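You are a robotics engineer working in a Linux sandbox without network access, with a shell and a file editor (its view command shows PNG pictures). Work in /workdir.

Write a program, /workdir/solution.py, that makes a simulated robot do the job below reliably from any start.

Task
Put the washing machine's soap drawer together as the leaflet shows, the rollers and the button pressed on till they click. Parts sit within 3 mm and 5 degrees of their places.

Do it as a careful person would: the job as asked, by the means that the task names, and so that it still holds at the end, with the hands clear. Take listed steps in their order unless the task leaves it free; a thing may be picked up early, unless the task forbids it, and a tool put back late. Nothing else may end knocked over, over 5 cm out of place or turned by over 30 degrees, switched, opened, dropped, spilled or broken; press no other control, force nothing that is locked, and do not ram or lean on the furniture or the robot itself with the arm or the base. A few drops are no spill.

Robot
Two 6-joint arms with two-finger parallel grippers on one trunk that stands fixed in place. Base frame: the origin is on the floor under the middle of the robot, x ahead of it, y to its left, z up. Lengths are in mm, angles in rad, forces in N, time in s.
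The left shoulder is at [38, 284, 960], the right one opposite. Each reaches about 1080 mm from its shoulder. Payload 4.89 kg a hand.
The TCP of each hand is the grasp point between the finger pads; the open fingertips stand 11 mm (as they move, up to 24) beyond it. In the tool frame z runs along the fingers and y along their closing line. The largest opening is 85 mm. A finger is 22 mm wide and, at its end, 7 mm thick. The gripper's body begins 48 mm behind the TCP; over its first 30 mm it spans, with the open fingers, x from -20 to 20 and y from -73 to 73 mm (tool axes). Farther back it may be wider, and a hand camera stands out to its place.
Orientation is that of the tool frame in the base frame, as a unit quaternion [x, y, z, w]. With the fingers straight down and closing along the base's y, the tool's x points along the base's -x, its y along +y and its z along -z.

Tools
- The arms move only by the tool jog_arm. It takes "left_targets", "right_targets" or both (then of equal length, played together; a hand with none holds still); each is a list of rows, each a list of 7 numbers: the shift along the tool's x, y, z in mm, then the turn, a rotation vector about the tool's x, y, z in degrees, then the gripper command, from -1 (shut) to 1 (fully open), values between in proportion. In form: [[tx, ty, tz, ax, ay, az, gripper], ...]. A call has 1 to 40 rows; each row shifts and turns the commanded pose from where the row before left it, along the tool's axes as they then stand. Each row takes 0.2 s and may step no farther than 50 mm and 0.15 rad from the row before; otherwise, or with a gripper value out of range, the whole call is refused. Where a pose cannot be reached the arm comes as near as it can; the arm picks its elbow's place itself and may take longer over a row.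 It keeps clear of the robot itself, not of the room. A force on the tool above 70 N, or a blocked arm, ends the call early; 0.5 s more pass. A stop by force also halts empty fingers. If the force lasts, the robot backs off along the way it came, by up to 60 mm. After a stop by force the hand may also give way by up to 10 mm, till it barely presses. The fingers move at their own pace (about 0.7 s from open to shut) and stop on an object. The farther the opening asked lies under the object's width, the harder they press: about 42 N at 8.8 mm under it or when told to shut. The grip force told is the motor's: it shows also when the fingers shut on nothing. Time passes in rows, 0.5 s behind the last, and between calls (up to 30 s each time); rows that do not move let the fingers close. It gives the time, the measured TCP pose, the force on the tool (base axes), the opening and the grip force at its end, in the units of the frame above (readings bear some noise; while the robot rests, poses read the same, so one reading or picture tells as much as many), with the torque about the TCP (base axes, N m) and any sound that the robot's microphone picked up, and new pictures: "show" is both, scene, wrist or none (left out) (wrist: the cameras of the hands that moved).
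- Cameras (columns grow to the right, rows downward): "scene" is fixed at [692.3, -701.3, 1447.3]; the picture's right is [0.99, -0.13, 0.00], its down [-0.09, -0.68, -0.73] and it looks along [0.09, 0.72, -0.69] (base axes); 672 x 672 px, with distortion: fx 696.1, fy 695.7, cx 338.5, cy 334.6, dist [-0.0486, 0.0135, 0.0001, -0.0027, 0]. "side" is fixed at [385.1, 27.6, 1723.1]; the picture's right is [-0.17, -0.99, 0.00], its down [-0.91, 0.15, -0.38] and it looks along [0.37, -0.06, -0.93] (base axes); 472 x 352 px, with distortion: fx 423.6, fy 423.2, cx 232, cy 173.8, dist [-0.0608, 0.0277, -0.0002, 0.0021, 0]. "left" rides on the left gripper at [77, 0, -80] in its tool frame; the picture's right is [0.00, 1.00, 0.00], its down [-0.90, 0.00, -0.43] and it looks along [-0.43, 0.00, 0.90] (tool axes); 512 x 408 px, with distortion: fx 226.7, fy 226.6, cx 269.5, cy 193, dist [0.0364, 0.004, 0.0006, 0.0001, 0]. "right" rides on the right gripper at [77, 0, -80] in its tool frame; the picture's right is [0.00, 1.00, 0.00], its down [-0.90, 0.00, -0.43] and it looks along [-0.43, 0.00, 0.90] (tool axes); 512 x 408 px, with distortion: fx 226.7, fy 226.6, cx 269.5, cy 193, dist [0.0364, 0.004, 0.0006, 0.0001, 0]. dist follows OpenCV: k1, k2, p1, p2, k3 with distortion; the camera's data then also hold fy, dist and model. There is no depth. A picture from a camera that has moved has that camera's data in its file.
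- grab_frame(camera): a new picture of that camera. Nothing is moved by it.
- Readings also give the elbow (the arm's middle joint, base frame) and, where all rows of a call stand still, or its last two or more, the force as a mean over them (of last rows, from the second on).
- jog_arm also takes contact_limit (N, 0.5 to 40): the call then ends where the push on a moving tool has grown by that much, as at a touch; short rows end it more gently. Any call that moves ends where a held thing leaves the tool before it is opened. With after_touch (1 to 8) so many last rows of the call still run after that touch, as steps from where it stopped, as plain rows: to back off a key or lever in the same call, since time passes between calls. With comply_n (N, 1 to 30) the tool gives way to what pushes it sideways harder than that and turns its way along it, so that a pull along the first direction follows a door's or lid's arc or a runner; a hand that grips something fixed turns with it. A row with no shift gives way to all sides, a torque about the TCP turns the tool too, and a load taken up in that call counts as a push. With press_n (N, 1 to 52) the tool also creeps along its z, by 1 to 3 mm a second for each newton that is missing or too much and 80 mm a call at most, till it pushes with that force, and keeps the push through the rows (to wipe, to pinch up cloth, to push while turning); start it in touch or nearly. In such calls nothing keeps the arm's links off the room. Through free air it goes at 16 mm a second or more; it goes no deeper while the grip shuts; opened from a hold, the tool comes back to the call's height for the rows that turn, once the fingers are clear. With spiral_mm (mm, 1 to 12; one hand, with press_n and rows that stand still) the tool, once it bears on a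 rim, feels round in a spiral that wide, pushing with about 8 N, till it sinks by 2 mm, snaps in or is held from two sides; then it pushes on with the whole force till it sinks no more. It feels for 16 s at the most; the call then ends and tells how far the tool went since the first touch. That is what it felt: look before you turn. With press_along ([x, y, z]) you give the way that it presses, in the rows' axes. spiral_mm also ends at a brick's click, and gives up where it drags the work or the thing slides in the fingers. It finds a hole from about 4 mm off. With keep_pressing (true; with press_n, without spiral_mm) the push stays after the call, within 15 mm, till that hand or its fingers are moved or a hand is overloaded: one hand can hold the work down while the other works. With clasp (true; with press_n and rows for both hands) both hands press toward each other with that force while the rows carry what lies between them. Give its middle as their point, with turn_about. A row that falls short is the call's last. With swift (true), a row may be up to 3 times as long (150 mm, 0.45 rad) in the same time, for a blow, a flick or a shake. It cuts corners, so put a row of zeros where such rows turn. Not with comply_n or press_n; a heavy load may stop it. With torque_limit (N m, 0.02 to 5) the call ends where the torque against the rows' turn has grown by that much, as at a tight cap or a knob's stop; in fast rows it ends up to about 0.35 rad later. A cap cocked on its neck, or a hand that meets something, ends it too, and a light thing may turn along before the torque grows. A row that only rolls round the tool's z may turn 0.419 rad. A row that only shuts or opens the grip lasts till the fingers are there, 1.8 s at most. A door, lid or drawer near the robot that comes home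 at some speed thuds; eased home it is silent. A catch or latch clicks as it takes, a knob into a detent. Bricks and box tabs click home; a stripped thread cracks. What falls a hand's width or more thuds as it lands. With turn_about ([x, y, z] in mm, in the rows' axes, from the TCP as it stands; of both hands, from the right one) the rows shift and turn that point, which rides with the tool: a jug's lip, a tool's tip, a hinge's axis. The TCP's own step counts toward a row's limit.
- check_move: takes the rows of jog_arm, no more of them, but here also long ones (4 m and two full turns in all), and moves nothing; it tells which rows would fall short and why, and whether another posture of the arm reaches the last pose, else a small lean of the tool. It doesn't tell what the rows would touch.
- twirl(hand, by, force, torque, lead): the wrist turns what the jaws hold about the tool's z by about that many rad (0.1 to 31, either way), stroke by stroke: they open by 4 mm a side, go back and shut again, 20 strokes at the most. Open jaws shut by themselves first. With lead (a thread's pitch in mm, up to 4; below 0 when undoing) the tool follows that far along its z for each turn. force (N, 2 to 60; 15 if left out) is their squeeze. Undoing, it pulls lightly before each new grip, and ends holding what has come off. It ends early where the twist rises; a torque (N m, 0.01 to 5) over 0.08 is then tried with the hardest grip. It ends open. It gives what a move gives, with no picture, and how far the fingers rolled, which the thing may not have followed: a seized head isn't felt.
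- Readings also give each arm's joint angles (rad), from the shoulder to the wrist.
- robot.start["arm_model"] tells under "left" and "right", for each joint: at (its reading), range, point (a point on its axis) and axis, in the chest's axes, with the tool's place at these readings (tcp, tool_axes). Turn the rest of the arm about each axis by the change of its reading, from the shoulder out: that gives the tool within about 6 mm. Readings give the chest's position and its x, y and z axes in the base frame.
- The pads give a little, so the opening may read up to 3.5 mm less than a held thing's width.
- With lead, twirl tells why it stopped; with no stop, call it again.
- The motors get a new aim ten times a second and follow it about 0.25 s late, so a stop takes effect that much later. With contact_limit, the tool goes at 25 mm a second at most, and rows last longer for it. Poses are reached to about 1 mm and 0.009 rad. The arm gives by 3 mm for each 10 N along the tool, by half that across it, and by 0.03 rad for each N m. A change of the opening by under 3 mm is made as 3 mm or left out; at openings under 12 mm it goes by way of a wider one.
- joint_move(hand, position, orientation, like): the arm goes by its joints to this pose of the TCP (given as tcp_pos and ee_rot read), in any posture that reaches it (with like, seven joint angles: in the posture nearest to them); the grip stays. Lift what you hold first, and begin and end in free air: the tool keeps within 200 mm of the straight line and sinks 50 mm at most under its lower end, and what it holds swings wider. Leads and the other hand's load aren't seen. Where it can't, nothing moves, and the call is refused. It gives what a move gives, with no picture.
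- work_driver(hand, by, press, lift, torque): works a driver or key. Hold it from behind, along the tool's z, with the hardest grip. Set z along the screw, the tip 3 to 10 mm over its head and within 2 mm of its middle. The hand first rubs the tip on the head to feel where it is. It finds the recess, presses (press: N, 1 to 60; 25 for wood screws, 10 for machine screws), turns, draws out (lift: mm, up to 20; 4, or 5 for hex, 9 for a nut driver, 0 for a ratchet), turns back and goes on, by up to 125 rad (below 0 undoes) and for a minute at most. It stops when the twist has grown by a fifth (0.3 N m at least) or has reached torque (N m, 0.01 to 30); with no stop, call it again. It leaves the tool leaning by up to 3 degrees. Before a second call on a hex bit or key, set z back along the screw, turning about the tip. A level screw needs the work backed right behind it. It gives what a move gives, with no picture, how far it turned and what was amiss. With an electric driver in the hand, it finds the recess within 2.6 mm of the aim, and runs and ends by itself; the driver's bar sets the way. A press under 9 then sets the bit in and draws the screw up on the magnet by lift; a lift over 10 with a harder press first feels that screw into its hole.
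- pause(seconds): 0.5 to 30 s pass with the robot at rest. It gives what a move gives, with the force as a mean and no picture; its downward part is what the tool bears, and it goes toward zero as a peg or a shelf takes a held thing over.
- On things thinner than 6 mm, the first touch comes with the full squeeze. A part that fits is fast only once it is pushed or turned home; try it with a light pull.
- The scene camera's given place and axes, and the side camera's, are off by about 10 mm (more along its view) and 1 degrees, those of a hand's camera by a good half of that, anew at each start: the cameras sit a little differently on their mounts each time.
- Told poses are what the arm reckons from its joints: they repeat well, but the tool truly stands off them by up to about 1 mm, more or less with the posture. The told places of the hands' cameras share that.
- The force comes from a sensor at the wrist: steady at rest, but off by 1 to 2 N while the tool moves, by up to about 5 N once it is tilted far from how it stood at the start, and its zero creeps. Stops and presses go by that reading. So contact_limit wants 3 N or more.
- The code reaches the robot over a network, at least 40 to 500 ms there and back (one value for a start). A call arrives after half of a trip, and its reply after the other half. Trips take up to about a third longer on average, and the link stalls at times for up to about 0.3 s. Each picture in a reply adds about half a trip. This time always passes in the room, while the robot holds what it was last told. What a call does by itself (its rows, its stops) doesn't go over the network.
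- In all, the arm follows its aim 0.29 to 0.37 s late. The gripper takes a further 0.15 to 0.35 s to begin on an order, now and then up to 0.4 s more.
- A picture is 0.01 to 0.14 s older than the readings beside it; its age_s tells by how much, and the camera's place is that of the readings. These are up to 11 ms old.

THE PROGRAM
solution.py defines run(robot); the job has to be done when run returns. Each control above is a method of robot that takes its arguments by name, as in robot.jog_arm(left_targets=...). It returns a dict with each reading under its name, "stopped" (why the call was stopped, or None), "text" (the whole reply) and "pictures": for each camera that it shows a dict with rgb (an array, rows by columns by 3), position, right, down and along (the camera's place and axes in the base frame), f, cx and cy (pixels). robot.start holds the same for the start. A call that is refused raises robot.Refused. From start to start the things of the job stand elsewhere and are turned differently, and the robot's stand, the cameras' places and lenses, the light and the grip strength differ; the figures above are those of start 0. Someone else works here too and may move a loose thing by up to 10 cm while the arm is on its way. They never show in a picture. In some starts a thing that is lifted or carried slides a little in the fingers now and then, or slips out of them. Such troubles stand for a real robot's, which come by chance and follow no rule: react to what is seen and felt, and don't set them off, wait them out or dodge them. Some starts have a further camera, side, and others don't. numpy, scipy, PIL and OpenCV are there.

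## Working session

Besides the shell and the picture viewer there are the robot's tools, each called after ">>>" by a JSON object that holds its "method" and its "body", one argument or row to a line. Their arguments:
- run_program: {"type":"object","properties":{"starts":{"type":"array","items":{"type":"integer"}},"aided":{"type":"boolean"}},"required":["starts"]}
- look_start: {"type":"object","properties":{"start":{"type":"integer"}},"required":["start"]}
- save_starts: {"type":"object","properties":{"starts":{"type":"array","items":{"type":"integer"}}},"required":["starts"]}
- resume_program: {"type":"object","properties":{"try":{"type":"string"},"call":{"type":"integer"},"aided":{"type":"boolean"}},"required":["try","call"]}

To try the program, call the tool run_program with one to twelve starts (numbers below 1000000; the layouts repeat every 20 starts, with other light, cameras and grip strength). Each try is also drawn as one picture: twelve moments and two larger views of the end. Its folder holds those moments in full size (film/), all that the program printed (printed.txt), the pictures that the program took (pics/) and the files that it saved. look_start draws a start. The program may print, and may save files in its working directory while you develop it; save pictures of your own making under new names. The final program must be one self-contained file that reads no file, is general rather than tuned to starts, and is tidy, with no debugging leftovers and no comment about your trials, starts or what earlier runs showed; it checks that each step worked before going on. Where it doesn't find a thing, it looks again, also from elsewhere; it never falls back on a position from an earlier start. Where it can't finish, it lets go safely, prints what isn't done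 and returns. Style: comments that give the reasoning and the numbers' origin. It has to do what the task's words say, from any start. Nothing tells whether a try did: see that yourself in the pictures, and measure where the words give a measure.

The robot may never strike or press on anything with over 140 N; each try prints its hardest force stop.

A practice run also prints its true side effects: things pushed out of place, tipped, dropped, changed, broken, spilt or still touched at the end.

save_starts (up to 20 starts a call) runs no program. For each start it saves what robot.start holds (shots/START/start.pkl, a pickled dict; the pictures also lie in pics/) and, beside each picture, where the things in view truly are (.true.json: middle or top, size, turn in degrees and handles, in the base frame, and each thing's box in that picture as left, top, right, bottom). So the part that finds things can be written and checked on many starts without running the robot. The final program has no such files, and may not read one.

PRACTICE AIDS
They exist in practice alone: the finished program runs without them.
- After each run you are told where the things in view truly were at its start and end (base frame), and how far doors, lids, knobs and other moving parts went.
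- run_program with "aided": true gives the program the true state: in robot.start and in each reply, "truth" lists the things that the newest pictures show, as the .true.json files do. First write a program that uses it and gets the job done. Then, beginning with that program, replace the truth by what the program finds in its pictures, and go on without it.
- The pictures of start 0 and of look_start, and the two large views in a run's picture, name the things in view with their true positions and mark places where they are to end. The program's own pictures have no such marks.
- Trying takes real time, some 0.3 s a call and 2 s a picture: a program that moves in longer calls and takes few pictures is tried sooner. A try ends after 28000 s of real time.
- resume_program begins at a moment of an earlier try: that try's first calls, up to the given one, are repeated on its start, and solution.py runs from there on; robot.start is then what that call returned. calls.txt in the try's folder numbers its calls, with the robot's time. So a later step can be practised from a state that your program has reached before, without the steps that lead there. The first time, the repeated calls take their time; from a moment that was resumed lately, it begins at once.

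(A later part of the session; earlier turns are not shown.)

View /workdir/v/leaflet13017.png

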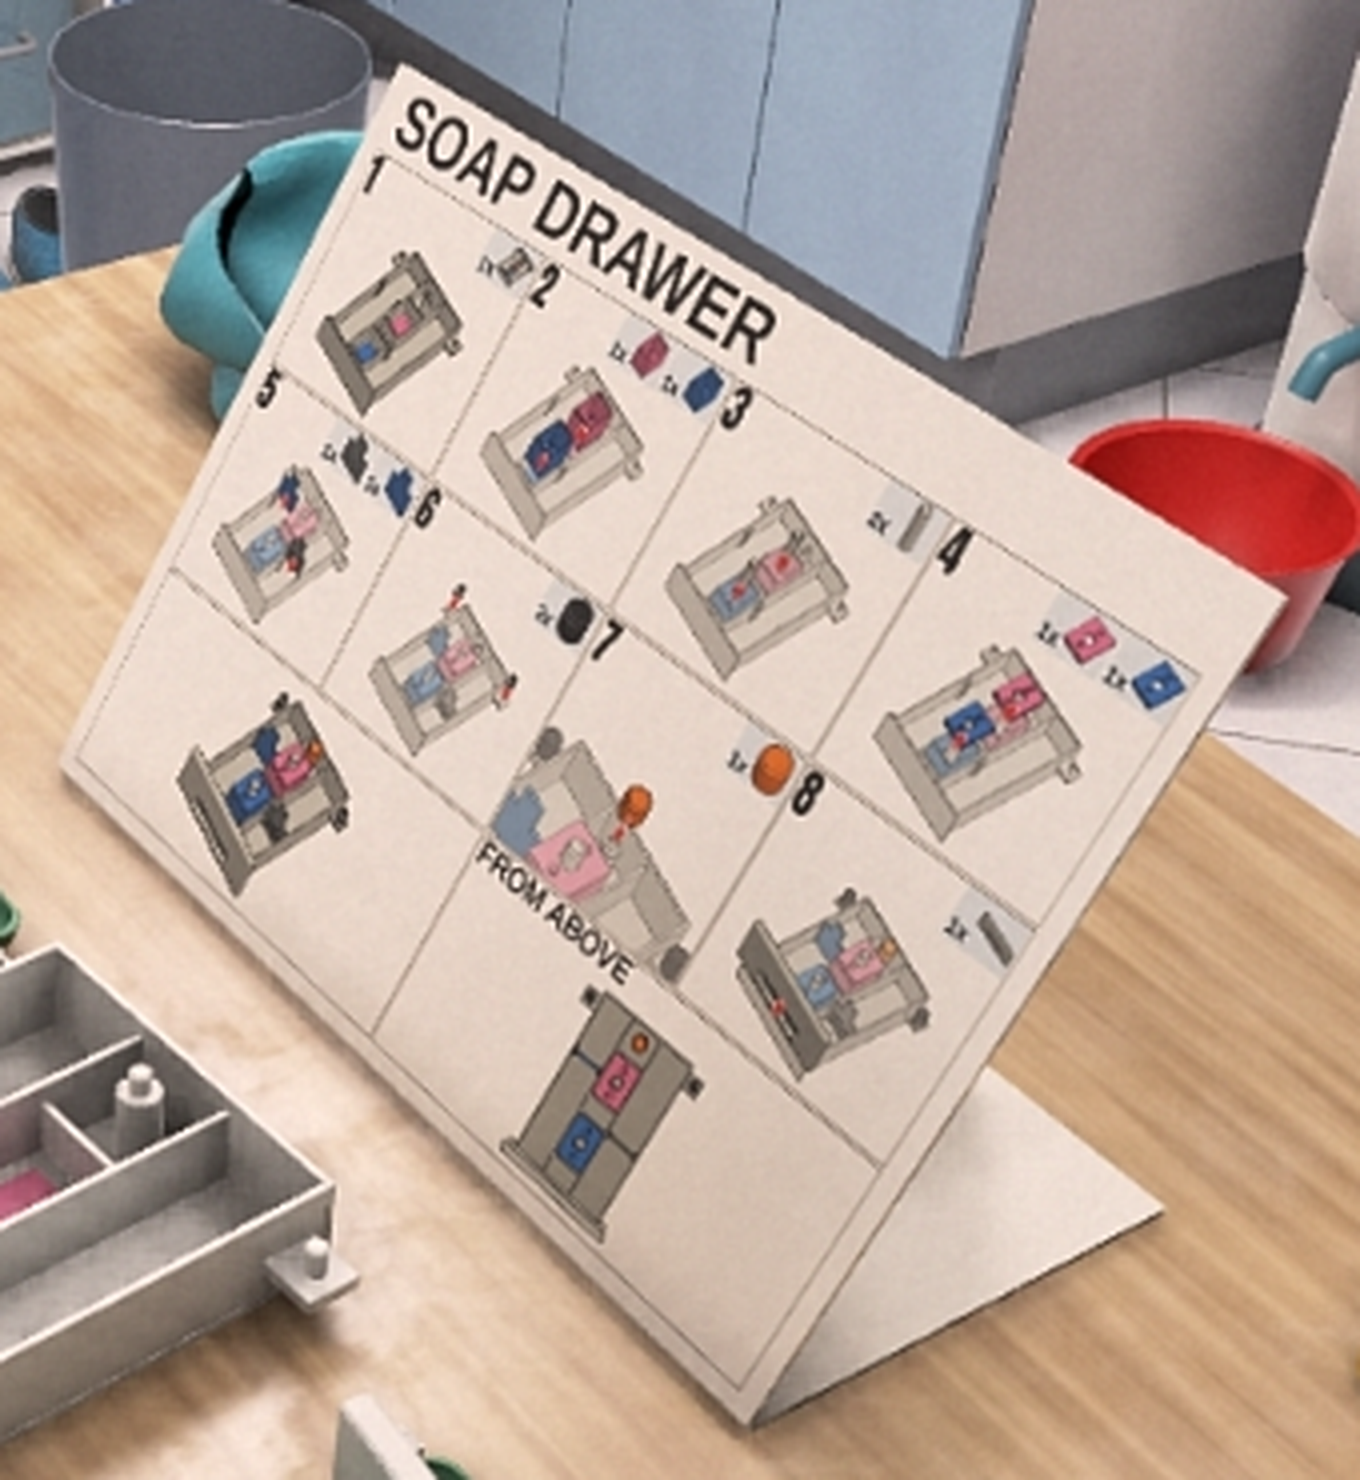

